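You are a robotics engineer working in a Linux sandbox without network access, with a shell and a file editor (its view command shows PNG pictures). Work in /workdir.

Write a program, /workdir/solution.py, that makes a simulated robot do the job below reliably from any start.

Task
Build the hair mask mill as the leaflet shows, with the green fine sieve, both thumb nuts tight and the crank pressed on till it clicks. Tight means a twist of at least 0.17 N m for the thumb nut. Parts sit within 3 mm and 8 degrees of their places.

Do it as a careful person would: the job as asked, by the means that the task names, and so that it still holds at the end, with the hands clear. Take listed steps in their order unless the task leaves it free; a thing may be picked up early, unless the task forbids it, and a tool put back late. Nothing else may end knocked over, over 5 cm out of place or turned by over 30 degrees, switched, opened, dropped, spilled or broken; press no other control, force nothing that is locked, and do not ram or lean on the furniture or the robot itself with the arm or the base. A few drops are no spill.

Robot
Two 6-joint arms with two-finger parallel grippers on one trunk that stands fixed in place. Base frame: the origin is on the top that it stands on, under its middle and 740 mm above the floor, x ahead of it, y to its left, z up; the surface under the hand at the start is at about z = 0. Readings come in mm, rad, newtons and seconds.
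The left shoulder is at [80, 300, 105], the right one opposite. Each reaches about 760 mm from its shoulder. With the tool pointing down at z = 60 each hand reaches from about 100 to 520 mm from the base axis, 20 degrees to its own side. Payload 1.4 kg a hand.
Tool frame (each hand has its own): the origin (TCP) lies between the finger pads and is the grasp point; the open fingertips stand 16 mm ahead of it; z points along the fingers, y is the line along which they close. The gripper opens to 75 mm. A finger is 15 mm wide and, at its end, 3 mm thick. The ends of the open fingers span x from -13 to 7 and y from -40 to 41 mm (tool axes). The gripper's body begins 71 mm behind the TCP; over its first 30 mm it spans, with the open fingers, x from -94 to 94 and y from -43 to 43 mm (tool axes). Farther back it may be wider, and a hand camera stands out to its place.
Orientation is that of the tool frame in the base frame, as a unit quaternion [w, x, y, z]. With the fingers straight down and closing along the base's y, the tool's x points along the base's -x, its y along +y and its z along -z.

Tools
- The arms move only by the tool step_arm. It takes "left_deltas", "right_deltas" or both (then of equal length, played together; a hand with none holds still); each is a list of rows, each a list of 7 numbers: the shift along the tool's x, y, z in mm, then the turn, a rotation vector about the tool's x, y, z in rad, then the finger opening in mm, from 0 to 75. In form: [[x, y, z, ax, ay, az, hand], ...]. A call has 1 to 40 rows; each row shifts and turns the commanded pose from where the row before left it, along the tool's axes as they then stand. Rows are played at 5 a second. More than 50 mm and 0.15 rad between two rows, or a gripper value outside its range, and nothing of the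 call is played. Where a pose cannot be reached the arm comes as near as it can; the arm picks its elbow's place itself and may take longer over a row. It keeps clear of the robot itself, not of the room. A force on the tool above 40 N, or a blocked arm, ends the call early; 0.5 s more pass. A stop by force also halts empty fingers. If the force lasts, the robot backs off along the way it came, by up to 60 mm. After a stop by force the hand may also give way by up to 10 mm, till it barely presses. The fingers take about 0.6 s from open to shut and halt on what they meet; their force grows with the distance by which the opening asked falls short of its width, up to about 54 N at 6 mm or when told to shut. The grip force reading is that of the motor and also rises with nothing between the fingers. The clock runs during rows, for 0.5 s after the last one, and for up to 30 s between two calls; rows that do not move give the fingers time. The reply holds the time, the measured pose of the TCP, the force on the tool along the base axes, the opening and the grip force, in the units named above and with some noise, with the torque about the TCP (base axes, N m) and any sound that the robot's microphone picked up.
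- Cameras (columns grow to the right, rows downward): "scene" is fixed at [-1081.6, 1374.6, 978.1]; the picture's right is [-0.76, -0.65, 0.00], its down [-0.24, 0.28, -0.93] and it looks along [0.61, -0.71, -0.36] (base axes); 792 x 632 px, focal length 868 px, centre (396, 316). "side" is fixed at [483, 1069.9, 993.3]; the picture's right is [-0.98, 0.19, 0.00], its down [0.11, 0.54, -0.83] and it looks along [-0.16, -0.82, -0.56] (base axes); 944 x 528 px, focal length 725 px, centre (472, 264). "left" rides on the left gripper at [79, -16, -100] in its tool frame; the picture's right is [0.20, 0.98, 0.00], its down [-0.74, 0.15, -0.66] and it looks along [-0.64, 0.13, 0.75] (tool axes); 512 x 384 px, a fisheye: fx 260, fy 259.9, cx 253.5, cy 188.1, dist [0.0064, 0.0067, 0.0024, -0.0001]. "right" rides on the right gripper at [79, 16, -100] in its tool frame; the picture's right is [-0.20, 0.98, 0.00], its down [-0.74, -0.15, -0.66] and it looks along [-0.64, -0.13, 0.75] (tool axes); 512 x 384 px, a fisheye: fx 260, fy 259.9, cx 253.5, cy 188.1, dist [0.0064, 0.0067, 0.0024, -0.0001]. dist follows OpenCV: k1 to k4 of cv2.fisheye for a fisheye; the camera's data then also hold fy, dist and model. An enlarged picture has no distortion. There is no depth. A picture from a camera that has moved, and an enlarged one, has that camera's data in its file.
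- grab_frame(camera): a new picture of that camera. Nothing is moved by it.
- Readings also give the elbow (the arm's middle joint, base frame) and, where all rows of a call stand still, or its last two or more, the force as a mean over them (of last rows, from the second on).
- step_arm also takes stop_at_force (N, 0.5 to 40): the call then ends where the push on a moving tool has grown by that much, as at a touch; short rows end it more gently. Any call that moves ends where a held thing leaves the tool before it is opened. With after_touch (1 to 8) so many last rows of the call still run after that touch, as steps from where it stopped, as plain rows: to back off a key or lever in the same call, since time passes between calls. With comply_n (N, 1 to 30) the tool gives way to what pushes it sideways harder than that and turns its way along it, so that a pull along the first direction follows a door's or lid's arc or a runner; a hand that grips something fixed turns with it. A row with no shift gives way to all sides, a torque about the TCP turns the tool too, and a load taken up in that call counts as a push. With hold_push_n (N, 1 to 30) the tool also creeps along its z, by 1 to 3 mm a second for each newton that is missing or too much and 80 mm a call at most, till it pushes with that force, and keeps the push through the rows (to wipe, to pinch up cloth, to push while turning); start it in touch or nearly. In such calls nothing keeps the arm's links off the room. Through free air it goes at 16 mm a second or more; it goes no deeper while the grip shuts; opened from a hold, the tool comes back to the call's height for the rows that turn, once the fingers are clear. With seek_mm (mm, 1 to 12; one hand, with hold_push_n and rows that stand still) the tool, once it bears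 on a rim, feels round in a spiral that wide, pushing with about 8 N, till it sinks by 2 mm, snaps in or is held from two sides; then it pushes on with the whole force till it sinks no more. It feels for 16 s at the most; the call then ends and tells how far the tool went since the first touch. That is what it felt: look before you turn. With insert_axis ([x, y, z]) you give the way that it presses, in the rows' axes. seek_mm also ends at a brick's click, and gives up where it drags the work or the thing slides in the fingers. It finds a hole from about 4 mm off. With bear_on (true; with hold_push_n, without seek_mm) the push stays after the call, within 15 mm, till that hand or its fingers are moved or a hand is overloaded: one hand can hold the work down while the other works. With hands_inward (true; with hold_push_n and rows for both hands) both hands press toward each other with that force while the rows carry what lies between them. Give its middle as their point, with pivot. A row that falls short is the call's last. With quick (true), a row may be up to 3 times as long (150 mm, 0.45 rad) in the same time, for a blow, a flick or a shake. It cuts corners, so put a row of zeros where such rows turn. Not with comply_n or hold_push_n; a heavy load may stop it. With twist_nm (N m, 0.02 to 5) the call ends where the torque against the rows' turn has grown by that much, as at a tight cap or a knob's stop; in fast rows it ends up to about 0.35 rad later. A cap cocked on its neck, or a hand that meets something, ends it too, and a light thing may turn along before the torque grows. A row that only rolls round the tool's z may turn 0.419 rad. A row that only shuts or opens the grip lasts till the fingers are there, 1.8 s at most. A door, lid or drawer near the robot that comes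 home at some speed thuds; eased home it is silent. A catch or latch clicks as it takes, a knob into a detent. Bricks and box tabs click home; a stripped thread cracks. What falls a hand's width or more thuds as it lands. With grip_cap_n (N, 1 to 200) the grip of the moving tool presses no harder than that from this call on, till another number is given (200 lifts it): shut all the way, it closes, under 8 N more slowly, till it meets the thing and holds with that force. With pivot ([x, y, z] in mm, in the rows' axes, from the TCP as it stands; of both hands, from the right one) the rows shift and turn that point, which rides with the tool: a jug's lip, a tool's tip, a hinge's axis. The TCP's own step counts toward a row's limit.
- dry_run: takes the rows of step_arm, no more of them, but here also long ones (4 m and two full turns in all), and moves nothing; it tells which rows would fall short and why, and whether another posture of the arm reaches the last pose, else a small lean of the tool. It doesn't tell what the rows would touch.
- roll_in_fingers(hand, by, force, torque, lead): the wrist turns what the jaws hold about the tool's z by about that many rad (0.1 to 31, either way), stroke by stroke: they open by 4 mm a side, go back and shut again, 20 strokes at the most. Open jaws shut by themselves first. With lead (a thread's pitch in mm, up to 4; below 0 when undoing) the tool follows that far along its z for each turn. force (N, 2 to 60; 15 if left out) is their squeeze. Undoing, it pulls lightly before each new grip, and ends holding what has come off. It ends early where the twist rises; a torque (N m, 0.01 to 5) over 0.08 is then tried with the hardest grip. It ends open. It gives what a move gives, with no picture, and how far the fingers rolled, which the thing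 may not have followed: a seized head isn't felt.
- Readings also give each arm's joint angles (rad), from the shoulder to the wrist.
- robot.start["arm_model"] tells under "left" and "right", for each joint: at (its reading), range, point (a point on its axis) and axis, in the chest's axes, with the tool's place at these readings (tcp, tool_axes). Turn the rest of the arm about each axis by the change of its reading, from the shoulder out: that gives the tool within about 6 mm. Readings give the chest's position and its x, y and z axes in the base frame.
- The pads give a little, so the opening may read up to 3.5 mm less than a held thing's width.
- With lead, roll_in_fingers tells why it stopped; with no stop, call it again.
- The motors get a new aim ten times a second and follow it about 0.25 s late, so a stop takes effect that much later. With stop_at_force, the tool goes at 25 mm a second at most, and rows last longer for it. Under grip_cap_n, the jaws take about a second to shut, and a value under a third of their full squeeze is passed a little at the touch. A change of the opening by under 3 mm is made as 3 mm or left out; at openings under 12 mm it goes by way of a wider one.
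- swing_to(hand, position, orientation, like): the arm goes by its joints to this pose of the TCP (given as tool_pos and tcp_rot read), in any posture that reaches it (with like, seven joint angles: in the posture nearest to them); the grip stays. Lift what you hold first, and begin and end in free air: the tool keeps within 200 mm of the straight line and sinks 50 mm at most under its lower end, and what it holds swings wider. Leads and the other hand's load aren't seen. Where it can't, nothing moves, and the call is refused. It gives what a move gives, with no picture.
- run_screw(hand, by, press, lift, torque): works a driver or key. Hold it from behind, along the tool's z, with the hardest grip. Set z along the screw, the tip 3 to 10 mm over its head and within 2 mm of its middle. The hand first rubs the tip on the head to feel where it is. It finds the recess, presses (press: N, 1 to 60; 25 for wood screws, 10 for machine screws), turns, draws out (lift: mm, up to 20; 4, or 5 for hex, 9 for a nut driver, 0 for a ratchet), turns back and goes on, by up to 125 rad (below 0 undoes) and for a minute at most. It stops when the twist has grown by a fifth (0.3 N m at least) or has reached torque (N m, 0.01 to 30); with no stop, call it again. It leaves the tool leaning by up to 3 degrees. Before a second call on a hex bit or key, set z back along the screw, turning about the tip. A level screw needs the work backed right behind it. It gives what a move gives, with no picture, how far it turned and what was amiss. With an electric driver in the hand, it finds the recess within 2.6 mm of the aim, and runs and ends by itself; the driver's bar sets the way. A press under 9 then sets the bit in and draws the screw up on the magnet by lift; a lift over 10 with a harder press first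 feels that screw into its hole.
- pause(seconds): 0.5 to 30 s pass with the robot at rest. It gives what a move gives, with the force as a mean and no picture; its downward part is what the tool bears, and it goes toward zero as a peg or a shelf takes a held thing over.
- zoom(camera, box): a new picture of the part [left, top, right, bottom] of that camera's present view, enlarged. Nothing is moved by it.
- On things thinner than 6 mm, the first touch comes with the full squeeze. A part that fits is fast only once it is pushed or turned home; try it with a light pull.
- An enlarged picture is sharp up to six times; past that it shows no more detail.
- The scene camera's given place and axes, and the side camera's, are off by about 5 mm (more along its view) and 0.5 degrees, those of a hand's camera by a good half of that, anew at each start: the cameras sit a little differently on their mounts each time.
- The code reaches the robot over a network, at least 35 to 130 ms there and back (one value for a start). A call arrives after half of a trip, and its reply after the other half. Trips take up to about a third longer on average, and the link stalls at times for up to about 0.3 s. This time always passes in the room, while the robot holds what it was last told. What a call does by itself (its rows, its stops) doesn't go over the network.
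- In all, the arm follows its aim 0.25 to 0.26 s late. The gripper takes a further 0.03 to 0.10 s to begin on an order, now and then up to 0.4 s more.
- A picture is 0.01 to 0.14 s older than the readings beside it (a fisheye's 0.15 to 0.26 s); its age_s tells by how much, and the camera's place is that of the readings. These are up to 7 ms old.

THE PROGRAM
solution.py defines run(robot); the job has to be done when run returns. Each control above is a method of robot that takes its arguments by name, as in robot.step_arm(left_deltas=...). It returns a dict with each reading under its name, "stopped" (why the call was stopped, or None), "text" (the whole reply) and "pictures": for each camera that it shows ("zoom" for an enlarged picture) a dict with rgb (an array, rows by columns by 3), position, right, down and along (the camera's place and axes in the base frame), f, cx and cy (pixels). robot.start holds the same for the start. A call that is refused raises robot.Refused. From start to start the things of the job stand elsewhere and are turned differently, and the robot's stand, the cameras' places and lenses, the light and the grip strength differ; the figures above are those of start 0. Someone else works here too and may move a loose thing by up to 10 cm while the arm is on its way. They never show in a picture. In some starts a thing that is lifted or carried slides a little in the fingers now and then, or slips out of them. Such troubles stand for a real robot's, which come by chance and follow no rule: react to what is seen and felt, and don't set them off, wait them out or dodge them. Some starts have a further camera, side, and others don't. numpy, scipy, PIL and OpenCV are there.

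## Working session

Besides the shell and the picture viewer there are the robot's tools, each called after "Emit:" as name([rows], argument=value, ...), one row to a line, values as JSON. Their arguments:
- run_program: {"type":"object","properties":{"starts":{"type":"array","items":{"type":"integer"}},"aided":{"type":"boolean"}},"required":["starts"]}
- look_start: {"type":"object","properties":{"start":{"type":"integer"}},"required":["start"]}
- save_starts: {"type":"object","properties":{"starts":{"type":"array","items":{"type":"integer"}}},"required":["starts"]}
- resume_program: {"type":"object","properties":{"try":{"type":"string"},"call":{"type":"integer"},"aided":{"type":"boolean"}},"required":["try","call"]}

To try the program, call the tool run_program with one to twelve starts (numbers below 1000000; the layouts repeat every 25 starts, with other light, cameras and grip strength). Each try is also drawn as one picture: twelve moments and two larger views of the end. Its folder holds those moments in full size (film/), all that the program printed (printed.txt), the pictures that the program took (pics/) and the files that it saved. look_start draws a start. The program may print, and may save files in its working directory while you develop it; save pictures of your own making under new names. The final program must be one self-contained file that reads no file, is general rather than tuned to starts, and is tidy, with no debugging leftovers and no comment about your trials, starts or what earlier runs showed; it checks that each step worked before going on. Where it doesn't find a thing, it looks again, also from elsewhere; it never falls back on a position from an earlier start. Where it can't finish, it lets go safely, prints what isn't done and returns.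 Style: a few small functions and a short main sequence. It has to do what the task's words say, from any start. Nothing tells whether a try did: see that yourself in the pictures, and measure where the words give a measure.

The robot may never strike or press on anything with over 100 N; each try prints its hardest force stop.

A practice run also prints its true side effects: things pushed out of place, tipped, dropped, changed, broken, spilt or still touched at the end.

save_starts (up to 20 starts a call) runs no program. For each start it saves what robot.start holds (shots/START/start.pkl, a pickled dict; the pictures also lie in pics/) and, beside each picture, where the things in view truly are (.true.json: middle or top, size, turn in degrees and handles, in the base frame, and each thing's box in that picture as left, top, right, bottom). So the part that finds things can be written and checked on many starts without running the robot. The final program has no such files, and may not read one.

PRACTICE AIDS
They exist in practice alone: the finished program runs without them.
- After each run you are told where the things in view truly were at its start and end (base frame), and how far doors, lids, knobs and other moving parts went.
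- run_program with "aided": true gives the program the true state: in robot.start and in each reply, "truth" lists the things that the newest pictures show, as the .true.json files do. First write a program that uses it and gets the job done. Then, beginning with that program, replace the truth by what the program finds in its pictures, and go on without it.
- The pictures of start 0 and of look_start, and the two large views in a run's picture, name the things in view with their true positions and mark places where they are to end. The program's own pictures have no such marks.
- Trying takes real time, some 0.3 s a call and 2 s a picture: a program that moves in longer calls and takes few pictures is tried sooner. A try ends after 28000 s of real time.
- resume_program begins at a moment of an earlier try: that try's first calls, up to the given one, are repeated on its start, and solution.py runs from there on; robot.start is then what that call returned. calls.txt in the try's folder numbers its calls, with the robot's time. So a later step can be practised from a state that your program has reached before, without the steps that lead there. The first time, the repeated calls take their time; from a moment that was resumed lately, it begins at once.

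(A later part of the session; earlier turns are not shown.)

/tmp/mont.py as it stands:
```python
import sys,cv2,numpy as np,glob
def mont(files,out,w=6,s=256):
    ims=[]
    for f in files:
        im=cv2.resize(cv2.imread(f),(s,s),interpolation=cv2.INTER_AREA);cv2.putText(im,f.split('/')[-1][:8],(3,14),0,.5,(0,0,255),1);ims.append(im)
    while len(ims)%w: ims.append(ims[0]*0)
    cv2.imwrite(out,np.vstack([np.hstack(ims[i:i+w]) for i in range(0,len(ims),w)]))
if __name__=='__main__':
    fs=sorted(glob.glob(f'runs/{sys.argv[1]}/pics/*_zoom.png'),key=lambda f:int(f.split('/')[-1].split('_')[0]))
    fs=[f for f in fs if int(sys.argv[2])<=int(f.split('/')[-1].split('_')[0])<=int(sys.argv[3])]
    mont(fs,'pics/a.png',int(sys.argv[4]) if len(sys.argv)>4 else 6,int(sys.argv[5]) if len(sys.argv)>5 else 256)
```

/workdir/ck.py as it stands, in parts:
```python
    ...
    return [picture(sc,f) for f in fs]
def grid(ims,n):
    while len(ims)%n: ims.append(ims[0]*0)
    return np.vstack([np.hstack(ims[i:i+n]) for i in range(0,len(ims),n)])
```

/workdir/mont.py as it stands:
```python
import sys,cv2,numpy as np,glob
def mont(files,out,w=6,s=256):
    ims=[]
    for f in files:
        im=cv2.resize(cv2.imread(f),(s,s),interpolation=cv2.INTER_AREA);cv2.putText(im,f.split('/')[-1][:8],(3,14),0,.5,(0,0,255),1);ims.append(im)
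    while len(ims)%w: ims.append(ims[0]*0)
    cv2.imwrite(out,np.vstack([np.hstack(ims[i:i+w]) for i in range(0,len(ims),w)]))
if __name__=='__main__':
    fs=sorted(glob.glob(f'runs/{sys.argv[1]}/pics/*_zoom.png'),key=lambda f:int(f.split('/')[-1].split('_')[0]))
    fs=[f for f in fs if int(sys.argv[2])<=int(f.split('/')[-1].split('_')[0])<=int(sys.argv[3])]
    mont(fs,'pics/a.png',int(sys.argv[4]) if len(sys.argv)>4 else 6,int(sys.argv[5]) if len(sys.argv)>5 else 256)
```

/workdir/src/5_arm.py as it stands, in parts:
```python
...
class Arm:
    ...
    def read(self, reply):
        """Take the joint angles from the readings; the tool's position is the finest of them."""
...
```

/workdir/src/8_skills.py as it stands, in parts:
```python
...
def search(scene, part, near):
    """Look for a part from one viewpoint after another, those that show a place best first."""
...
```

```bash
cd /workdir && cat > seg.py <<'E'
import sys,re
run,a,b=sys.argv[1],int(sys.argv[2]),int(sys.argv[3]);keep=sys.argv[4:] 
for l in open(f'runs/{run}/log.txt'):
    n=int(l.split()[0]) if l.split() and l.split()[0].isdigit() else -1
    if a<=n<=b and not re.search(r'route|anchor',l) and (' obs ' not in l or any(k in l for k in keep)): print(l.rstrip()[:190])
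E
grep -n MOUNT runs/038_start211/log.txt | cut -c1-60; ./r seg.py 038_start211 205 410 "bridge bar" "obs paddle"
```

```text
37:  44 MOUNT cup t=102 cpu=33 ([199.0, -392.0, 36.0], -10.0
79:  84 MOUNT hopper t=174 cpu=39 ([199.0, -392.0, 36.0], -1
124: 118 MOUNT fine sieve t=209 cpu=45 ([199.0, -392.0, 36.0
178: 155 MOUNT paddle t=250 cpu=53 ([199.0, -392.0, 36.0], -
244: 203 MOUNT bridge bar t=304 cpu=61 ([332.0, -105.0, 116.
578: 412 MOUNT thumb nut t=518 cpu=107 ([330.0, -106.0, 116.
735: 521 MOUNT thumb nut t=635 cpu=127 ([330.0, -106.0, 116.
810: 560 MOUNT spacer ring t=674 cpu=134 ([330.0, -106.0, 11
888: 597 MOUNT crank t=715 cpu=142 ([330.0, -105.0, 116.0], 
 205  follow right [ 0.  -0.6  1.4  1.4  0.   0. ] err [-0.1 -0.8  0.4  0.3  0.1 -0.3] F [0.6, 1.8, 5.1] T [-0.03, 0.1, 0.11]
 207  PICK bridge bar true [435.0, -44.0, 5.0] y98.0 t0
 210   follow left [-0.67  0.73  1.2   0.83 -0.34  0.67] err [-0.1 -0.6  0.1 -0.6 -0.   0.1] F [-8.2, 6.6, -0.6] T [0.11, 0.03, 0.11]
 212   obs bridge bar True [0.79, 0.8] 575 move [-1.9  2.6  0. ] [-0.3  0.4 -0.4] 0.4s
 213   follow left [-0.68  0.73  1.25  0.77 -0.35  0.68] err [ 0.2 -0.6  0.5 -0.4  0.1 -0.1] F [0.0, 0.0, 3.5] T [0.11, 0.1, -0.01]
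 215   obs bridge bar True [0.75] 578 move [ 0.6  0.2 -0.5] [-0.1  0.1  0.1] 0.1s
 216   follow left [-0.68  0.73  1.27  0.75 -0.35  0.68] err [ 0.1 -0.  -0.3  0.3  0.1 -0. ] F [1.6, -0.4, 2.5] T [0.07, 0.1, 0.05]
 217   settle 1.90 -> 1.01 in 1
 219   grip 0 -> 23.3 31.7
 220   follow left [-0.67  0.72  1.22  0.82 -0.35  0.68] err [ 0.   0.8  0.6 -0.2 -0.  -0. ] F [-3.2, 1.5, -4.8] T [0.0, -0.1, 0.01]
 222   obs bridge bar True [0.76] 390 move [-0.1  1.  -0.3] [ 0.1  0.2 -0.1] 0.1s
 222  FIT_ON bridge bar true [432.0, -42.0, 14.0] y98.0 t1
 224   follow left [-0.91  0.69  0.67  1.36 -0.3   0.57] err [-0.3 -0.1 -0.2  0.1  0.5 -0.1] F [-4.9, 7.7, -5.1] T [-0.1, -0.04, -0.08]
 226   obs bridge bar True [0.78] 390 move [ 0. -0. -0.] [ 0. -0.  0.] 0.1s
 226   obs paddle False [0.26] 162 move [0. 0. 0.] [0. 0. 0.] 0.1s
 228   follow left [-0.91  0.67  0.74  1.32 -0.31  0.58] err [ 0.   0.7  0.9 -0.3  0.4 -0.1] F [3.4, -4.4, 0.9] T [0.09, 0.01, 0.07]
 228   THREAD bridge bar true [331.0, -103.0, 152.0] y90.0 t2
 230    obs bridge bar True [0.78] 390 move [0. 0. 0.] [ 0. -0.  0.] 0.1s
 230    obs paddle False [0.23] 106 move [0. 0. 0.] [0. 0. 0.] 0.1s
 231    follow left [-0.91  0.64  0.79  1.28 -0.31  0.58] err [-0.1  1.3 -0.5  0.7  0.1 -0. ] F [6.2, -7.6, 4.4] T [0.13, -0.03, 0.03]
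 247    settle 2.65 -> 0.63 in 16
 249    obs bridge bar True [0.76] 390 move [0. 0. 0.] [0. 0. 0.] 0.1s
 249    obs paddle False [0.17] 88 move [0. 0. 0.] [0. 0. 0.] 0.1s
 250    settle 1.41 -> 0.29 in 1
 252    obs bridge bar True [0.76] 390 move [ 0. -0.  0.] [-0. -0.  0.] 0.1s
 252    obs paddle False [0.17] 96 move [0. 0. 0.] [0. 0. 0.] 0.1s
 252    rel bridge bar [ 0.2  0.4 36.2  0.6  0.7 -0.1] true [330.0, -105.0, 162.0] y90.0 t0
 253    follow left [-0.91  0.68  0.77  1.29 -0.32  0.58] err [-0.  -0.7 -0.2  0.   0.   0. ] F [-8.4, 10.4, -3.5] T [0.0, -0.09, 0.05]
 256    obs bridge bar True [0.77] 390 move [-0. -0.  0.] [ 0. -0.  0.] 0.1s
 256    obs paddle False [0.18] 98 move [0. 0. 0.] [0. 0. 0.] 0.1s
 256    rel bridge bar [-0.7 -0.3 31.6  0.9  0.3 -0.2] true [330.0, -106.0, 157.0] y90.0 t1
 257    follow left [-0.91  0.65  0.77  1.29 -0.32  0.58] err [ 0.1  0.3  0.1 -0.1 -0.  -0.1] F [8.2, -10.2, 5.3] T [0.03, 0.0, 0.0]
 259    obs bridge bar True [0.76] 390 move [ 0.  0. -0.] [0. 0. 0.] 0.1s
 259    obs paddle False [0.16] 98 move [0. 0. 0.] [0. 0. 0.] 0.1s
 263    settle 1.45 -> 1.81 in 4
 265    obs bridge bar True [0.77] 390 move [-0. -0. -0.] [ 0. -0.  0.] 0.1s
 265    obs paddle False [0.12] 60 move [0. 0. 0.] [0. 0. 0.] 0.1s
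 274    settle 1.91 -> 0.58 in 9
 276    obs bridge bar True [0.76] 390 move [-0.  0.  0.] [0. 0. 0.] 0.1s
 276    obs paddle False [0.2] 88 move [0. 0. 0.] [0. 0. 0.] 0.1s
 276    rel bridge bar [-0.5  1.  36.5  0.8  0.9  0.1] true [330.0, -105.0, 161.0] y90.0 t1
 277    follow left [-0.9   0.68  0.77  1.29 -0.32  0.57] err [-0.  -0.9 -0.   0.   0.  -0. ] F [-3.0, 3.9, 1.5] T [0.11, -0.02, 0.03]
 280    obs bridge bar True [0.77] 390 move [-0.  0. -0.] [ 0. -0.  0.] 0.1s
 280    obs paddle False [0.21] 86 move [0. 0. 0.] [0. 0. 0.] 0.1s
 280    rel bridge bar [-1.1  0.3 32.2  1.1  0.5  0.1] true [330.0, -105.0, 157.0] y90.0 t1
 281    follow left [-0.9   0.65  0.77  1.29 -0.32  0.57] err [ 0.1  0.6  0.  -0.  -0.1 -0. ] F [-0.6, 0.4, -4.5] T [-0.03, -0.07, 0.01]
 283    obs bridge bar True [0.77] 390 move [-0. -0. -0.] [ 0. -0.  0.] 0.1s
 283    obs paddle False [0.21] 88 move [0. 0. 0.] [0. 0. 0.] 0.1s
 284    settle 1.74 -> 0.73 in 1
 286    obs bridge bar True [0.76] 390 move [0. 0. 0.] [-0.  0.  0.] 0.1s
 286    obs paddle False [0.17] 108 move [0. 0. 0.] [0. 0. 0.] 0.1s
 286    rel bridge bar [-0.2 -0.6 36.3  0.4  0.9 -0.1] true [331.0, -104.0, 161.0] y90.0 t0
 287    follow left [-0.9   0.68  0.77  1.29 -0.32  0.58] err [-0.1 -0.8 -0.1 -0.   0.  -0. ] F [-4.4, 6.2, -0.5] T [0.07, -0.05, -0.01]
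 290    obs bridge bar True [0.77] 390 move [-0. -0.  0.] [-0.  0. -0.] 0.1s
 290    obs paddle False [0.21] 102 move [0. 0. 0.] [0. 0. 0.] 0.1s
 290    rel bridge bar [-0.9 -1.2 31.9  0.7  0.6 -0.1] true [332.0, -105.0, 157.0] y90.0 t1
 291    follow left [-0.91  0.65  0.77  1.29 -0.32  0.58] err [ 0.1  0.5  0.1 -0.1 -0.1  0. ] F [5.2, -6.5, 2.4] T [0.02, -0.01, 0.01]
 293    obs bridge bar True [0.77] 390 move [0. 0. 0.] [-0.  0.  0.] 0.1s
 293    obs paddle False [0.18] 102 move [0. 0. 0.] [0. 0. 0.] 0.1s
 294    follow left [-0.92  0.64  0.79  1.28 -0.3   0.57] err [ 0.3  1.  -0.7  0.1 -0.6 -0.1] F [9.3, -9.4, 6.3] T [0.04, 0.09, -0.13]
 297    settle 2.88 -> 0.58 in 3
 299    obs bridge bar True [0.76] 390 move [ 0. -0.  0.] [-0. -0.  0.] 0.1s
 299    obs paddle False [0.19] 82 move [0. 0. 0.] [0. 0. 0.] 0.1s
 300    settle 1.20 -> 0.79 in 1
 302    obs bridge bar True [0.76] 390 move [0. 0. 0.] [-0.  0.  0.] 0.1s
 302    obs paddle False [0.19] 84 move [0. 0. 0.] [0. 0. 0.] 0.1s
 303    settle 1.45 -> 0.31 in 1
 305    obs bridge bar True [0.76] 390 move [ 0. -0.  0.] [-0. -0.  0.] 0.1s
 305    obs paddle False [0.16] 70 move [0. 0. 0.] [0. 0. 0.] 0.1s
 305    rel bridge bar [-0.   1.8 36.3  0.5  1.   0.1] true [329.0, -104.0, 162.0] y91.0 t0
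 306    follow left [-0.91  0.66  0.79  1.28 -0.31  0.57] err [-0.1 -0.7 -0.1 -0.1  0.1 -0.1] F [-6.1, 7.8, -1.3] T [0.0, -0.04, 0.0]
 309    obs bridge bar True [0.77] 390 move [-0.  0. -0.] [ 0. -0.  0.] 0.1s
 309    obs paddle False [0.17] 72 move [0. 0. 0.] [0. 0. 0.] 0.1s
 309    rel bridge bar [-1.4  0.8 31.1  0.8  0.6  0.1] true [330.0, -105.0, 157.0] y91.0 t1
 310    follow left [-0.91  0.64  0.79  1.28 -0.31  0.57] err [ 0.1  0.5  0.1 -0.1  0.  -0.1] F [5.8, -7.3, 1.4] T [0.02, 0.01, -0.01]
 312    obs bridge bar True [0.77] 390 move [ 0.  0. -0.] [ 0. -0.  0.] 0.1s
 312    obs paddle False [0.18] 76 move [0. 0. 0.] [0. 0. 0.] 0.1s
 314    settle 2.78 -> 0.32 in 2
 316    obs bridge bar True [0.77] 390 move [0. 0. 0.] [-0.  0. -0.] 0.1s
 316    obs paddle False [0.22] 98 move [0. 0. 0.] [0. 0. 0.] 0.1s
 316    rel bridge bar [ 2.3 -0.1 35.9 -0.1  0.6  0.1] true [330.0, -102.0, 161.0] y90.0 t0
 317    follow left [-0.91  0.66  0.8   1.28 -0.3   0.58] err [ 0.  -0.6  0.5  0.1  0.1 -0. ] F [-1.9, 2.1, -0.4] T [0.04, 0.0, 0.03]
 320    obs bridge bar True [0.77] 380 move [-0. -0. -0.] [ 0. -0.  0.] 0.1s
 320    obs paddle False [0.1] 96 move [0. 0. 0.] [0. 0. 0.] 0.1s
 320    rel bridge bar [ 2.8  0.2 19.   1.3 -1.4  0.2] true [330.0, -102.0, 144.0] y90.0 t2
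 321   follow left [-0.91  0.64  0.83  1.25 -0.3   0.58] err [ 0.   0.8  0.2  0.4  0.2 -0.1] F [7.8, -8.4, 3.3] T [0.08, 0.09, -0.03]
 321   THREAD bridge bar true [331.0, -102.0, 142.0] y91.0 t2
 323    obs bridge bar True [0.77] 378 move [-0. -0.  0.] [-0. -0. -0.] 0.1s
 323    obs paddle False [0.19] 118 move [0. 0. 0.] [0. 0. 0.] 0.1s
 329    settle 2.97 -> 0.51 in 6
 331    obs bridge bar True [0.78] 390 move [-0.  0. -0.] [ 0. -0.  0.] 0.1s
 331    obs paddle False [0.15] 78 move [0. 0. 0.] [0. 0. 0.] 0.1s
 333    settle 1.78 -> 0.67 in 2
 335    obs bridge bar True [0.77] 390 move [-0.  0. -0.] [ 0. -0.  0.] 0.1s
 335    obs paddle False [0.21] 94 move [0. 0. 0.] [0. 0. 0.] 0.1s
 340    settle 1.46 -> 0.74 in 5
 342    obs bridge bar True [0.78] 390 move [-0.  0. -0.] [0. 0. 0.] 0.1s
 342    obs paddle False [0.2] 70 move [0. 0. 0.] [0. 0. 0.] 0.1s
 342    rel bridge bar [-0.4  1.1 23.9  1.1  0.1 -0.3] true [329.0, -105.0, 149.0] y90.0 t1
 343    follow left [-0.91  0.67  0.82  1.26 -0.32  0.58] err [-0.  -1.  -0.  -0.  -0.  -0.1] F [-2.5, 2.4, 1.8] T [-0.02, -0.04, 0.0]
 346    obs bridge bar True [0.78] 380 move [-0. -0. -0.] [0.  0.1 0. ] 0.1s
 346    obs paddle False [0.22] 88 move [0. 0. 0.] [0. 0. 0.] 0.1s
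 346    rel bridge bar [-1.9  0.8 19.9  1.4 -0.  -0.3] true [330.0, -106.0, 146.0] y90.0 t1
 347    follow left [-0.91  0.65  0.82  1.26 -0.32  0.58] err [-0.   0.2  0.1 -0.1 -0.  -0. ] F [5.7, -8.1, 2.1] T [0.02, -0.02, -0.03]
 349    obs bridge bar True [0.78] 390 move [-0.  0.  0.] [ 0.  0. -0.] 0.1s
 349    obs paddle False [0.14] 70 move [0. 0. 0.] [0. 0. 0.] 0.1s
 353    settle 1.50 -> 0.78 in 4
 355    obs bridge bar True [0.79] 390 move [-0. -0.  0.] [ 0.  0. -0.] 0.1s
 355    obs paddle False [0.18] 74 move [0. 0. 0.] [0. 0. 0.] 0.1s
 355    rel bridge bar [ 0.6  0.7 22.8  1.  -0.1 -0.2] true [330.0, -104.0, 148.0] y90.0 t1
 356    follow left [-0.91  0.67  0.83  1.26 -0.31  0.58] err [ 0.1 -0.9 -0.1 -0.  -0.1 -0. ] F [-7.8, 10.2, -2.9] T [-0.08, -0.03, 0.03]
 359    obs bridge bar True [0.79] 380 move [ 0.  0. -0.] [-0.   0.2  0. ] 0.1s
 359    obs paddle False [0.22] 86 move [0. 0. 0.] [0. 0. 0.] 0.1s
 359    rel bridge bar [-0.2  0.3 20.2  1.2 -0.1 -0.1] true [330.0, -105.0, 146.0] y90.0 t1
 360    follow left [-0.91  0.64  0.83  1.26 -0.31  0.58] err [ 0.   0.4  0.1 -0.1 -0.1  0. ] F [4.8, -6.6, 1.9] T [0.03, 0.01, -0.01]
 362    obs bridge bar True [0.78] 390 move [-0.  0.  0.] [-0.  0. -0.] 0.1s
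 362    obs paddle False [0.18] 76 move [0. 0. 0.] [0. 0. 0.] 0.1s
 364    settle 2.07 -> 0.46 in 2
 366    obs bridge bar True [0.78] 390 move [-0. -0.  0.] [-0.  0.  0.] 0.1s
 366    obs paddle False [0.14] 114 move [0. 0. 0.] [0. 0. 0.] 0.1s
 366    rel bridge bar [-0.2 -2.5 23.9  0.3  0.1  0.2] true [333.0, -104.0, 150.0] y90.0 t1
 367    follow left [-0.91  0.67  0.82  1.25 -0.3   0.58] err [ 0.1 -0.9  0.  -0.   0.  -0. ] F [-1.7, 1.6, 2.7] T [0.03, 0.0, 0.0]
 370    obs bridge bar True [0.77] 382 move [ 0. -0.  0.] [-0.   0.2  0. ] 0.1s
 370    obs paddle False [0.19] 134 move [0. 0. 0.] [0. 0. 0.] 0.1s
 370    rel bridge bar [-1.4 -2.7 20.   0.6  0.1  0.1] true [333.0, -106.0, 145.0] y90.0 t1
 371    follow left [-0.91  0.65  0.82  1.25 -0.3   0.58] err [-0.1  0.5  0.1 -0.1 -0.   0. ] F [6.0, -5.8, 0.6] T [0.02, -0.01, 0.0]
 373    obs bridge bar True [0.76] 390 move [0. 0. 0.] [-0.  0.  0.] 0.1s
 373    obs paddle False [0.2] 136 move [0. 0. 0.] [0. 0. 0.] 0.1s
 374    follow left [-0.92  0.62  0.87  1.23 -0.29  0.58] err [ 0.1  0.8 -0.7  0.4 -0.2 -0.1] F [9.0, -8.9, 5.0] T [0.03, 0.08, -0.02]
 386    settle 1.20 -> 0.51 in 12
 388    obs bridge bar True [0.78] 390 move [-0. -0.  0.] [0. 0. 0.] 0.1s
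 388    obs paddle False [0.26] 74 move [0. 0. 0.] [0. 0. 0.] 0.1s
 389    settle 1.55 -> 0.56 in 1
 391    obs bridge bar True [0.78] 390 move [-0.  0. -0.] [0. 0. 0.] 0.1s
 391    obs paddle False [0.13] 78 move [0. 0. 0.] [0. 0. 0.] 0.1s
 391    rel bridge bar [ 0.3  2.5 21.7  0.4  0.5  0.2] true [328.0, -103.0, 147.0] y90.0 t0
 392    follow left [-0.92  0.64  0.88  1.23 -0.3   0.57] err [ 0.  -1.   0.2 -0.   0.   0. ] F [1.1, -1.1, 3.4] T [0.11, 0.04, 0.02]
 395    obs bridge bar True [0.79] 378 move [-0. -0. -0.] [0. 0. 0.] 0.1s
 395    obs paddle False [0.09] 84 move [0. 0. 0.] [0. 0. 0.] 0.1s
 395    rel bridge bar [-1.1  2.3 19.5  0.6  0.6  0. ] true [328.0, -105.0, 145.0] y90.0 t0
 396    follow left [-0.91  0.61  0.88  1.22 -0.31  0.57] err [-0.1  0.4  0.1 -0.1 -0.  -0. ] F [6.4, -7.7, 2.9] T [0.01, 0.05, -0.03]
 398    obs bridge bar True [0.77] 388 move [-0.  0.  0.] [ 0.  0. -0.] 0.1s
 398    obs paddle False [0.12] 70 move [0. 0. 0.] [0. 0. 0.] 0.1s
 399    follow left [-0.91  0.62  0.87  1.23 -0.29  0.58] err [ 0.  -0.1  0.4 -0.2  0.   0.2] F [-2.7, 3.2, -4.7] T [-0.15, 0.02, 0.07]
 399    settle 0.55 -> 0.55 in 0
 401    obs bridge bar True [0.79] 390 move [-0. -0.  0.] [-0.  0. -0.] 0.1s
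 401    obs paddle False [0.19] 92 move [0. 0. 0.] [0. 0. 0.] 0.1s
 401    rel bridge bar [ 1.7  1.  22.3 -0.2  0.3 -0.3] true [329.0, -102.0, 148.0] y90.0 t1
 402    follow left [-0.91  0.64  0.88  1.22 -0.29  0.59] err [-0.  -0.8  0.  -0.1 -0.  -0.1] F [-1.0, 0.3, 1.7] T [0.07, 0.07, 0.04]
 405    obs bridge bar True [0.72, 0.69] 394 move [ 0.  0. -0.] [-0.  0.  0.] 0.5s
 405    obs paddle False [0.18] 106 move [0. 0. 0.] [0. 0. 0.] 0.1s
 405    rel bridge bar [ 0.7  0.3  7.7  0.8 -1.1 -0.1] true [330.0, -103.0, 133.0] y90.0 t2
 405  LOWER_HOME bridge bar true [330.0, -103.0, 133.0] y90.0 t2
 405   rel bridge bar [ 0.7  0.3  7.7  0.8 -1.1 -0.1] true [330.0, -103.0, 133.0] y90.0 t2
 405   rel bridge bar [ 0.7  0.3  7.7  0.8 -1.1 -0.1] true [330.0, -103.0, 133.0] y90.0 t2
 406   follow left [-0.92  0.6   1.    1.12 -0.29  0.58] err [-0.1 -0.1 -0.1 -0.  -0.   0.1] F [8.2, -9.0, 6.2] T [0.03, 0.06, -0.06]
 406   rel bridge bar [ 0.5  0.4  0.8 -0.2  0.2 -0.1] true [330.0, -103.0, 126.0] y90.0 t1
 406   rel bridge bar [ 0.5  0.4  0.8 -0.2  0.2 -0.1] true [330.0, -103.0, 126.0] y90.0 t1
 408   grip 42 -> 42.2 0.1
 410   follow left [-0.92  0.63  0.87  1.23 -0.29  0.58] err [ 0.  -0.5 -0.   0.1  0.  -0. ] F [-8.0, 10.0, -6.8] T [-0.08, -0.08, 0.02]
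```

```bash
cd /workdir && cat ov.py; ./r seg.py 038_start211 222 256 "obs" | cut -c1-150; ./r ov.py 038_start211 z 226 252 280
```

```text
import sys,cv2,glob,numpy as np
from mont import grid
run=glob.glob('runs/'+sys.argv[1]+'*')[0];fs=sorted(glob.glob(run+'/ov/*.jpg'));ims=[]
z=sys.argv[2]=='z'
for n in sys.argv[3:]:
    f=min(fs,key=lambda f:abs(int(f[-8:-4])-int(n)));im=cv2.imread(f);im=im[:,-512:].copy() if z else im
    cv2.putText(im,f[-8:-4],(5,20),0,.6,(255,0,0),2);ims.append(im)
cv2.imwrite('pics/a.png',grid(ims,3 if z else 1 if len(ims)<3 else 2))
 222   obs bridge bar True [0.76] 390 move [-0.1  1.  -0.3] [ 0.1  0.2 -0.1] 0.1s
 222  FIT_ON bridge bar true [432.0, -42.0, 14.0] y98.0 t1
 224   follow left [-0.91  0.69  0.67  1.36 -0.3   0.57] err [-0.3 -0.1 -0.2  0.1  0.5 -0.1] F [-4.9, 7.7, -5.1] T [-0.1, -0.04, -0.08]
 226   obs bridge bar True [0.78] 390 move [ 0. -0. -0.] [ 0. -0.  0.] 0.1s
 226   obs stand True [0.52] 251 move [-1.7  1.2 -0.1] [-0.3 -0.1 -0.5] 0.2s
 226   obs cup True [0.77] 69 move [-0.  -0.2 -1.2] [-0.2  0.2 -0.4] 0.1s
 226   obs hopper True [0.41] 456 move [ 0.4 -0.4 -0.4] [-0. -0.  0.] 0.1s
 226   obs fine sieve True [0.48] 80 move [ 0.2 -0.2 -0.5] [0.1 0.1 0. ] 0.1s
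 226   obs paddle False [0.26] 162 move [0. 0. 0.] [0. 0. 0.] 0.1s
 228   follow left [-0.91  0.67  0.74  1.32 -0.31  0.58] err [ 0.   0.7  0.9 -0.3  0.4 -0.1] F [3.4, -4.4, 0.9] T [0.09, 0.01, 0.07]
 228   THREAD bridge bar true [331.0, -103.0, 152.0] y90.0 t2
 230    obs bridge bar True [0.78] 390 move [0. 0. 0.] [ 0. -0.  0.] 0.1s
 230    obs stand True [0.54] 272 move [-0.2  3.4  0.5] [ 0.3 -0.4 -0.1] 0.2s
 230    obs cup True [0.71] 71 move [ 0.  -0.1 -0.3] [-0.  0.  0.] 0.1s
 230    obs hopper False [0.23] 373 move [0. 0. 0.] [0. 0. 0.] 0.1s
 230    obs fine sieve False [0.19] 38 move [0. 0. 0.] [0. 0. 0.] 0.1s
 230    obs paddle False [0.23] 106 move [0. 0. 0.] [0. 0. 0.] 0.1s
 231    follow left [-0.91  0.64  0.79  1.28 -0.31  0.58] err [-0.1  1.3 -0.5  0.7  0.1 -0. ] F [6.2, -7.6, 4.4] T [0.13, -0.03, 0.03]
 247    settle 2.65 -> 0.63 in 16
 249    obs bridge bar True [0.76] 390 move [0. 0. 0.] [0. 0. 0.] 0.1s
 249    obs stand True [0.48, 0.53] 277 move [-0.1  1.9  1.3] [ 0.3 -0.3 -0. ] 1.5s
 249    obs cup True [0.7] 75 move [-0.  -0.1 -1. ] [-0.1  0.1 -0.1] 0.1s
 249    obs hopper False [0.2] 396 move [0. 0. 0.] [0. 0. 0.] 0.1s
 249    obs fine sieve True [0.35] 40 move [ 0.1 -0.1 -0.1] [0. 0. 0.] 0.1s
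 249    obs paddle False [0.17] 88 move [0. 0. 0.] [0. 0. 0.] 0.1s
 250    settle 1.41 -> 0.29 in 1
 252    obs bridge bar True [0.76] 390 move [ 0. -0.  0.] [-0. -0.  0.] 0.1s
 252    obs stand True [0.46] 272 move [-0.2  0.1  0.4] [ 0. -0.  0.] 0.2s
 252    obs cup True [0.71] 68 move [ 0.1 -0.3 -0.7] [-0.1  0.   0.1] 0.1s
 252    obs hopper False [0.23] 425 move [0. 0. 0.] [0. 0. 0.] 0.1s
 252    obs fine sieve True [0.34] 42 move [-0.1  0.1  0.1] [-0. -0. -0.] 0.1s
 252    obs paddle False [0.17] 96 move [0. 0. 0.] [0. 0. 0.] 0.1s
 252    rel bridge bar [ 0.2  0.4 36.2  0.6  0.7 -0.1] true [330.0, -105.0, 162.0] y90.0 t0
 253    follow left [-0.91  0.68  0.77  1.29 -0.32  0.58] err [-0.  -0.7 -0.2  0.   0.   0. ] F [-8.4, 10.4, -3.5] T [0.0, -0.09, 0.05]
 256    obs bridge bar True [0.77] 390 move [-0. -0.  0.] [ 0. -0.  0.] 0.1s
 256    obs stand True [0.5] 259 move [-0.1 -0.3  0.4] [0. 0. 0.] 0.2s
 256    obs cup True [0.68] 61 move [ 0.  -0.2 -0.6] [-0.1  0.   0.2] 0.1s
 256    obs hopper False [0.17] 389 move [0. 0. 0.] [0. 0. 0.] 0.1s
 256    obs fine sieve False [0.31] 40 move [0. 0. 0.] [0. 0. 0.] 0.1s
 256    obs paddle False [0.18] 98 move [0. 0. 0.] [0. 0. 0.] 0.1s
 256    rel bridge bar [-0.7 -0.3 31.6  0.9  0.3 -0.2] true [330.0, -106.0, 157.0] y90.0 t1Traceback (most recent call last):
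  File "/workdir/ov.py", line 2, in <module>
    from mont import grid
ImportError: cannot import name 'grid' from 'mont' (/workdir/mont.py)
```

```bash
cd /workdir && cat > /tmp/e.py <<'E'
s=open('ov.py').read()
s=s.replace("from mont import grid\n","""def grid(ims,n):
    ims=ims+[ims[0]*0]*(-len(ims)%n);return np.vstack([np.hstack(ims[k:k+n]) for k in range(0,len(ims),n)])
""")
open('ov.py','w').write(s)
E
./r /tmp/e.py; ./r ov.py 038_start211 w 226 252; cat src/3_camera.py
```

```text
# ---------------------------------------------------------------- pictures

COMPASS = np.c_[np.cos(midpoints(16) * 2 * np.pi), np.sin(midpoints(16) * 2 * np.pi)]


class Picture:
    """A plain (fisheye) or enlarged (pinhole) picture of a hand camera."""

    def __init__(self, data, arm):
        self.rgb, self.arm, self.q, self.width = data["rgb"], arm, arm.q, arm.width
        self.size = np.array(self.rgb.shape[1::-1])
        self.focal = np.array([data["f"], data.get("fy", data["f"])])
        self.centre = np.array([data["cx"], data["cy"]]) - .5
        self.lens = np.r_[data["dist"][::-1], 1] if "dist" in data else None

    def project(self, X):
        if self.lens is None:
            scale = 1 / np.maximum(X[..., 2], 1e-3)
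        else:
            r = np.hypot(X[..., 0], X[..., 1]) + 1e-9
            angle = np.arctan2(r, X[..., 2])
            scale = angle * np.polyval(self.lens, angle ** 2) / r
        return X[..., :2] * scale[..., None] * self.focal + self.centre

    def ray(self, pixel):
        x = (pixel - self.centre) / self.focal
        if self.lens is None:
            return unit(np.r_[x, 1])
        angle = norm(x)
        for _ in range(6):
            angle = norm(x) / np.polyval(self.lens, angle ** 2)
        return np.r_[unit(x) * np.sin(angle), np.cos(angle)]

    def shows(self, X, border=4):
        u = self.project(X)
        return (u > border).all(-1) & (u < self.size - border).all(-1) & (X[..., 2] > .5 * norm(X, axis=-1))

    def smooth(self):
        """The picture with less grain and stronger colours."""
        image = cv2.GaussianBlur(self.rgb.astype(np.float32), (0, 0), 1.0)
        return 2 * image - image.mean(2, keepdims=True)

    def colours(self):
        """How warm, how rosy and how light each pixel is; all are 0 for the table's wood."""
        red, green, blue = np.log(cv2.GaussianBlur(self.rgb / self.arm.wood, (0, 0), .7) + .04).transpose(2, 0, 1)
        return 1.3 * red + green - 2.3 * blue, 2.3 * red - 3.6 * green + 1.3 * blue, (red + green + blue) / 3

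    def wood(self, least):
        """Where the table shows. Glare makes it look less warm, nearly like the walls."""
        warm, rosy, light = self.colours
        return (cv2.GaussianBlur(warm, (0, 0), 1.5) > least) & (warm < .65) & (abs(rosy) < .3) & (light > -.8)

    def table(self):
        """Where the bare table surely shows: in large patches with the wood's colour and its grain."""
        warm = self.colours[0]
        grain = np.minimum(abs(cv2.GaussianBlur(warm, (0, 0), 1.2) - cv2.GaussianBlur(warm, (0, 0), 4)), .1)
        sure = cv2.morphologyEx(self.wood(.03).astype(np.uint8), cv2.MORPH_CLOSE, np.ones((35, 35))) > 0
        labels = label(binary_erosion(self.wood(-.3) & sure, iterations=2))[0]
        areas, grains = np.bincount(labels.ravel()), np.bincount(labels.ravel(), grain.ravel())
        return (labels > 0) & ((areas > 3000) & (grains > .02 * areas))[labels]

    def edge_peaks(self, pixels, normals, reach):
        """Strength (0 to 1) and place of the edges that cross each normal."""
        steps, image = np.arange(-reach - 2, reach + 3.), self.smooth
        line = pixels[:, None] + normals[:, None] * steps[:, None]
        beside = (normals[:, ::-1] * [1, -1])[:, None]
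        a, b, c = (cv2.remap(image, (line + k * beside).astype(np.float32), None, cv2.INTER_LINEAR,
                             borderMode=cv2.BORDER_REPLICATE) for k in (-1.5, 0, 1.5))
        colour, askew = (a + b + c) / 3, norm(c - a, axis=2)[:, 2:-2] / 3
        slope = norm(colour[:, 2:] - colour[:, :-2], axis=2) / 2
        a, b, c = slope[:, :-2], slope[:, 1:-1], slope[:, 2:]
        peak = (b > a) & (b >= c) & (askew < .6 * b)
        faint = .05 * (colour[:, 2:-2].mean(2) + 25)
        return peak * b ** 2 / (b ** 2 + faint ** 2), steps[2:-2] + peak * .5 * (a - c) / np.minimum(a - 2 * b + c, -1e-9)


def visible_edges(shape, T, screens):
    """The edge samples that a camera at the origin sees of a shape at T, past the (shape, pose) screens."""
    E = shape.edges
    sight = unit(inv(T)[:3, 3] - E[:, :3])
    a, b = (sight * E[:, 6:9]).sum(1), (sight * E[:, 9:12]).sum(1)
    facing = (a * b <= 0) | ((E[:, 12] > 0) & (a > 0) & (b > 0))
    E, sight = E[facing], sight[facing]
    steps = np.r_[.7, 1.3, np.arange(2, 20.), np.arange(20, 80, 1.7), np.linspace(80, norm(apply(T, shape.middle)), 40)]
    rays = (E[:, :3] + .3 * unit(E[:, 6:9] + E[:, 9:12]))[:, None] + sight[:, None] * steps[:, None]
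    hidden = shape.holds(rays).any(1)
    for screen, pose in screens:
        hidden[~hidden] = screen.holds(apply(inv(pose) @ T, rays[~hidden])).any(1)
    return E[~hidden]


class Outline:
    """The edges found in one picture near those of a shape."""

    def __init__(self, picture, edges, T, reach):
        self.picture, self.points = picture, edges[:, :3]
        X = apply(T, self.points)
        self.pixels = picture.project(X)
        along = picture.project(X + edges[:, 3:6] @ T[:3, :3].T * .1) - self.pixels
        self.normals = unit(along[:, ::-1] * [1, -1])
        self.scale = picture.focal[0] / norm(X, axis=1)
        self.strength, self.place = picture.edge_peaks(self.pixels, self.normals, int(2 * reach * self.scale.max()) + 3)

    def offsets(self, T):
        return ((self.picture.project(apply(T, self.points)) - self.pixels) * self.normals).sum(1)

    def match(self, T, reach):
        """For each sample: how well it lies on an edge, the miss in pixels, and the miss's weight."""
        spread = np.maximum(.6 * reach * self.scale, .9)
        miss = self.place - self.offsets(T)[:, None]
        merit = self.strength * np.exp(-.5 * (miss / spread[:, None]) ** 2)
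        best = np.arange(len(miss)), merit.argmax(1)
        return merit[best], miss[best], merit[best] / np.maximum(spread, .25 * self.scale) ** 2 / max(4, len(miss) / 30)


@dataclass
class Fit:
    """A pose, how well it lies on the edges (0 to 1), their hold on it, their pull and how many samples told so."""
    pose: np.ndarray
    score: float = 0.
    information: np.ndarray = None
    pull: np.ndarray = None
    count: int = 1


def fit_edges(pictures, shape, T, prior, stiffness, screens, reach):
    """Refine a shape's pose T in the camera's frame; a spring ties it to the prior pose."""
    for span in (reach, reach / 2, min(reach / 3, .8), .5):
        edges = visible_edges(shape, T, screens)
        shown = [(picture, edges[picture.shows(apply(T, edges[:, :3]))]) for picture in pictures]
        outlines = [Outline(picture, part, T, span) for picture, part in shown if len(part) > 5]
        if not outlines:
            return Fit(T)
        J = np.concatenate([slopes(lambda v: o.offsets(T @ twist(v)), np.zeros(6)) for o in outlines])
        for k in range(5):
            merit, miss, weight = np.concatenate([o.match(T, span * .85 ** k) for o in outlines], axis=1)
            information = J.T @ (J * weight[:, None])
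            pull = J.T @ (weight * miss) - stiffness @ untwist(inv(prior) @ T)
            T = T @ twist(np.linalg.solve(stiffness + information, pull))
    return Fit(T, merit.sum() / (len(merit) + 5), information, stiffness @ untwist(inv(prior) @ T), len(merit))
```

View /workdir/pics/a.png

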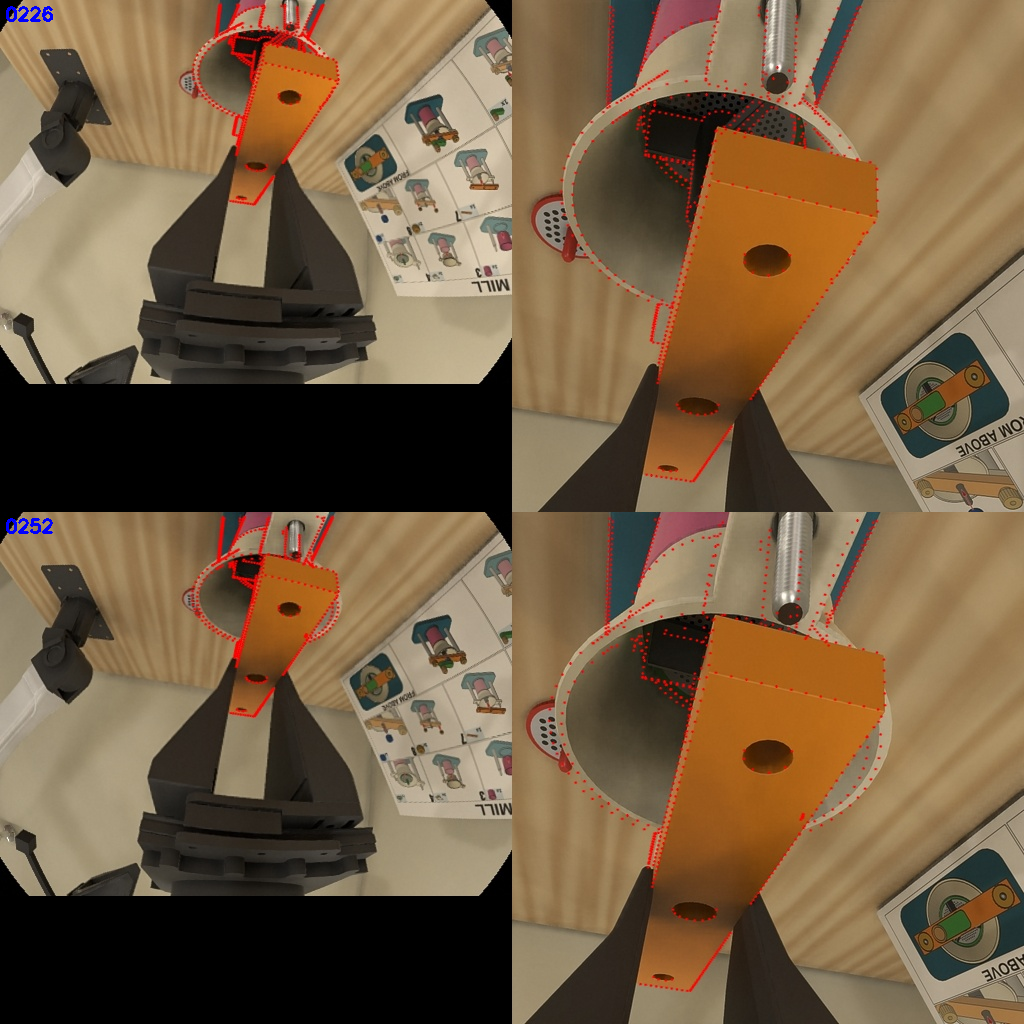

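```bash
cd /workdir && cat rp.py | head -50; ls runs/038_start211/pics | sed -n '150,175p' | tr '\n' ' '; du -sh runs/038_start211; df -h . | tail -1; for d in runs/03[78]*; do echo $d $(awk '/obs hopper/{n++; if($4=="False" && $0 !~ /\] [0-9]{1,2} move/) f++} /THREAD/{t++} END{print "hopper obs",n,"false",f,"threads",t}' $d/log.txt) $(ls $d/ck | grep -c look); done; ls -d runs/*/ck/*look* | cut -d/ -f2 | uniq -c
```

```text
from rig import *
import rig
from mont import grid
class Fake: n=0;truth=None
rig.R=Fake()
def rd(run): return glob.glob('/workdir/runs/'+run+'*')[0]
def ck(run,name): return loads(open(sorted(glob.glob(rd(run)+'/ck/'+name+'*'))[0],'rb').read())
def pic(run,name,arm):
    f=glob.glob(rd(run)+'/pics/'+name+'*.png')[0];d=json.load(open(f[:-4]+'.json'));d['rgb']=cv2.imread(f)[...,::-1].copy()
    C=m.shift(*d['position']);C[:3,:3]=m.Rotation.from_matrix(np.c_[d['right'],d['down'],d['along']]).as_matrix()
    arm.q=m.joints(arm.side,C@m.inv(arm.mount));return m.Picture(d,arm)
def merits(sc,part,p,T,span=.3,sc_=1):
    E=m.visible_edges(part.shape,T,sc.screens(p,part));E=E[p.shows(m.apply(T,E[:,:3]))];o=m.Outline(p,E,T,1.5);me,miss,_=o.match(T,span);me2,miss2,_=o.match(T,1.5)
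    im=(255*(p.rgb[...,::-1]/255.)**.6).astype(np.uint8);im=cv2.resize(im,None,fx=sc_,fy=sc_)
    for u,n,a,b in zip(o.pixels,o.normals,me,miss2):
        cv2.line(im,tuple(((u+.5)*sc_).round().astype(int)),tuple(((u+.5+n*b)*sc_).round().astype(int)),(255,0,0),1)
        cv2.circle(im,tuple(((u+.5)*sc_).round().astype(int)),2,(0,int(255*a),int(255*(1-a))),-1)
    return im,me.mean()
203_right.png 204_zoom.json 204_zoom.png 209_right.json 209_right.png 210_zoom.json 210_zoom.png 217_right.json 217_right.png 218_zoom.json 218_zoom.png 221_right.json 221_right.png 222_zoom.json 222_zoom.png 229_right.json 229_right.png 230_zoom.json 230_zoom.png 239_left.json 239_left.png 240_zoom.json 240_zoom.png 242_left.json 242_left.png 243_zoom.json 416M	runs/038_start211
/dev/vda        252G   12G   70G  15% /
runs/037_start204 hopper obs 94 false threads 10 0
runs/037_start206 hopper obs 82 false threads 10 0
runs/038_start207 hopper obs 76 false 3 threads 10 0
runs/038_start208 hopper obs 44 false threads 10 0
runs/038_start210 hopper obs 47 false threads 10 0
runs/038_start211 hopper obs 87 false 9 threads 10 0
runs/038_start214 hopper obs 46 false threads 10 0
runs/038_start217 hopper obs 47 false 1 threads 10 0
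     30 017_start14
     37 017_start22
     14 018_start22
```

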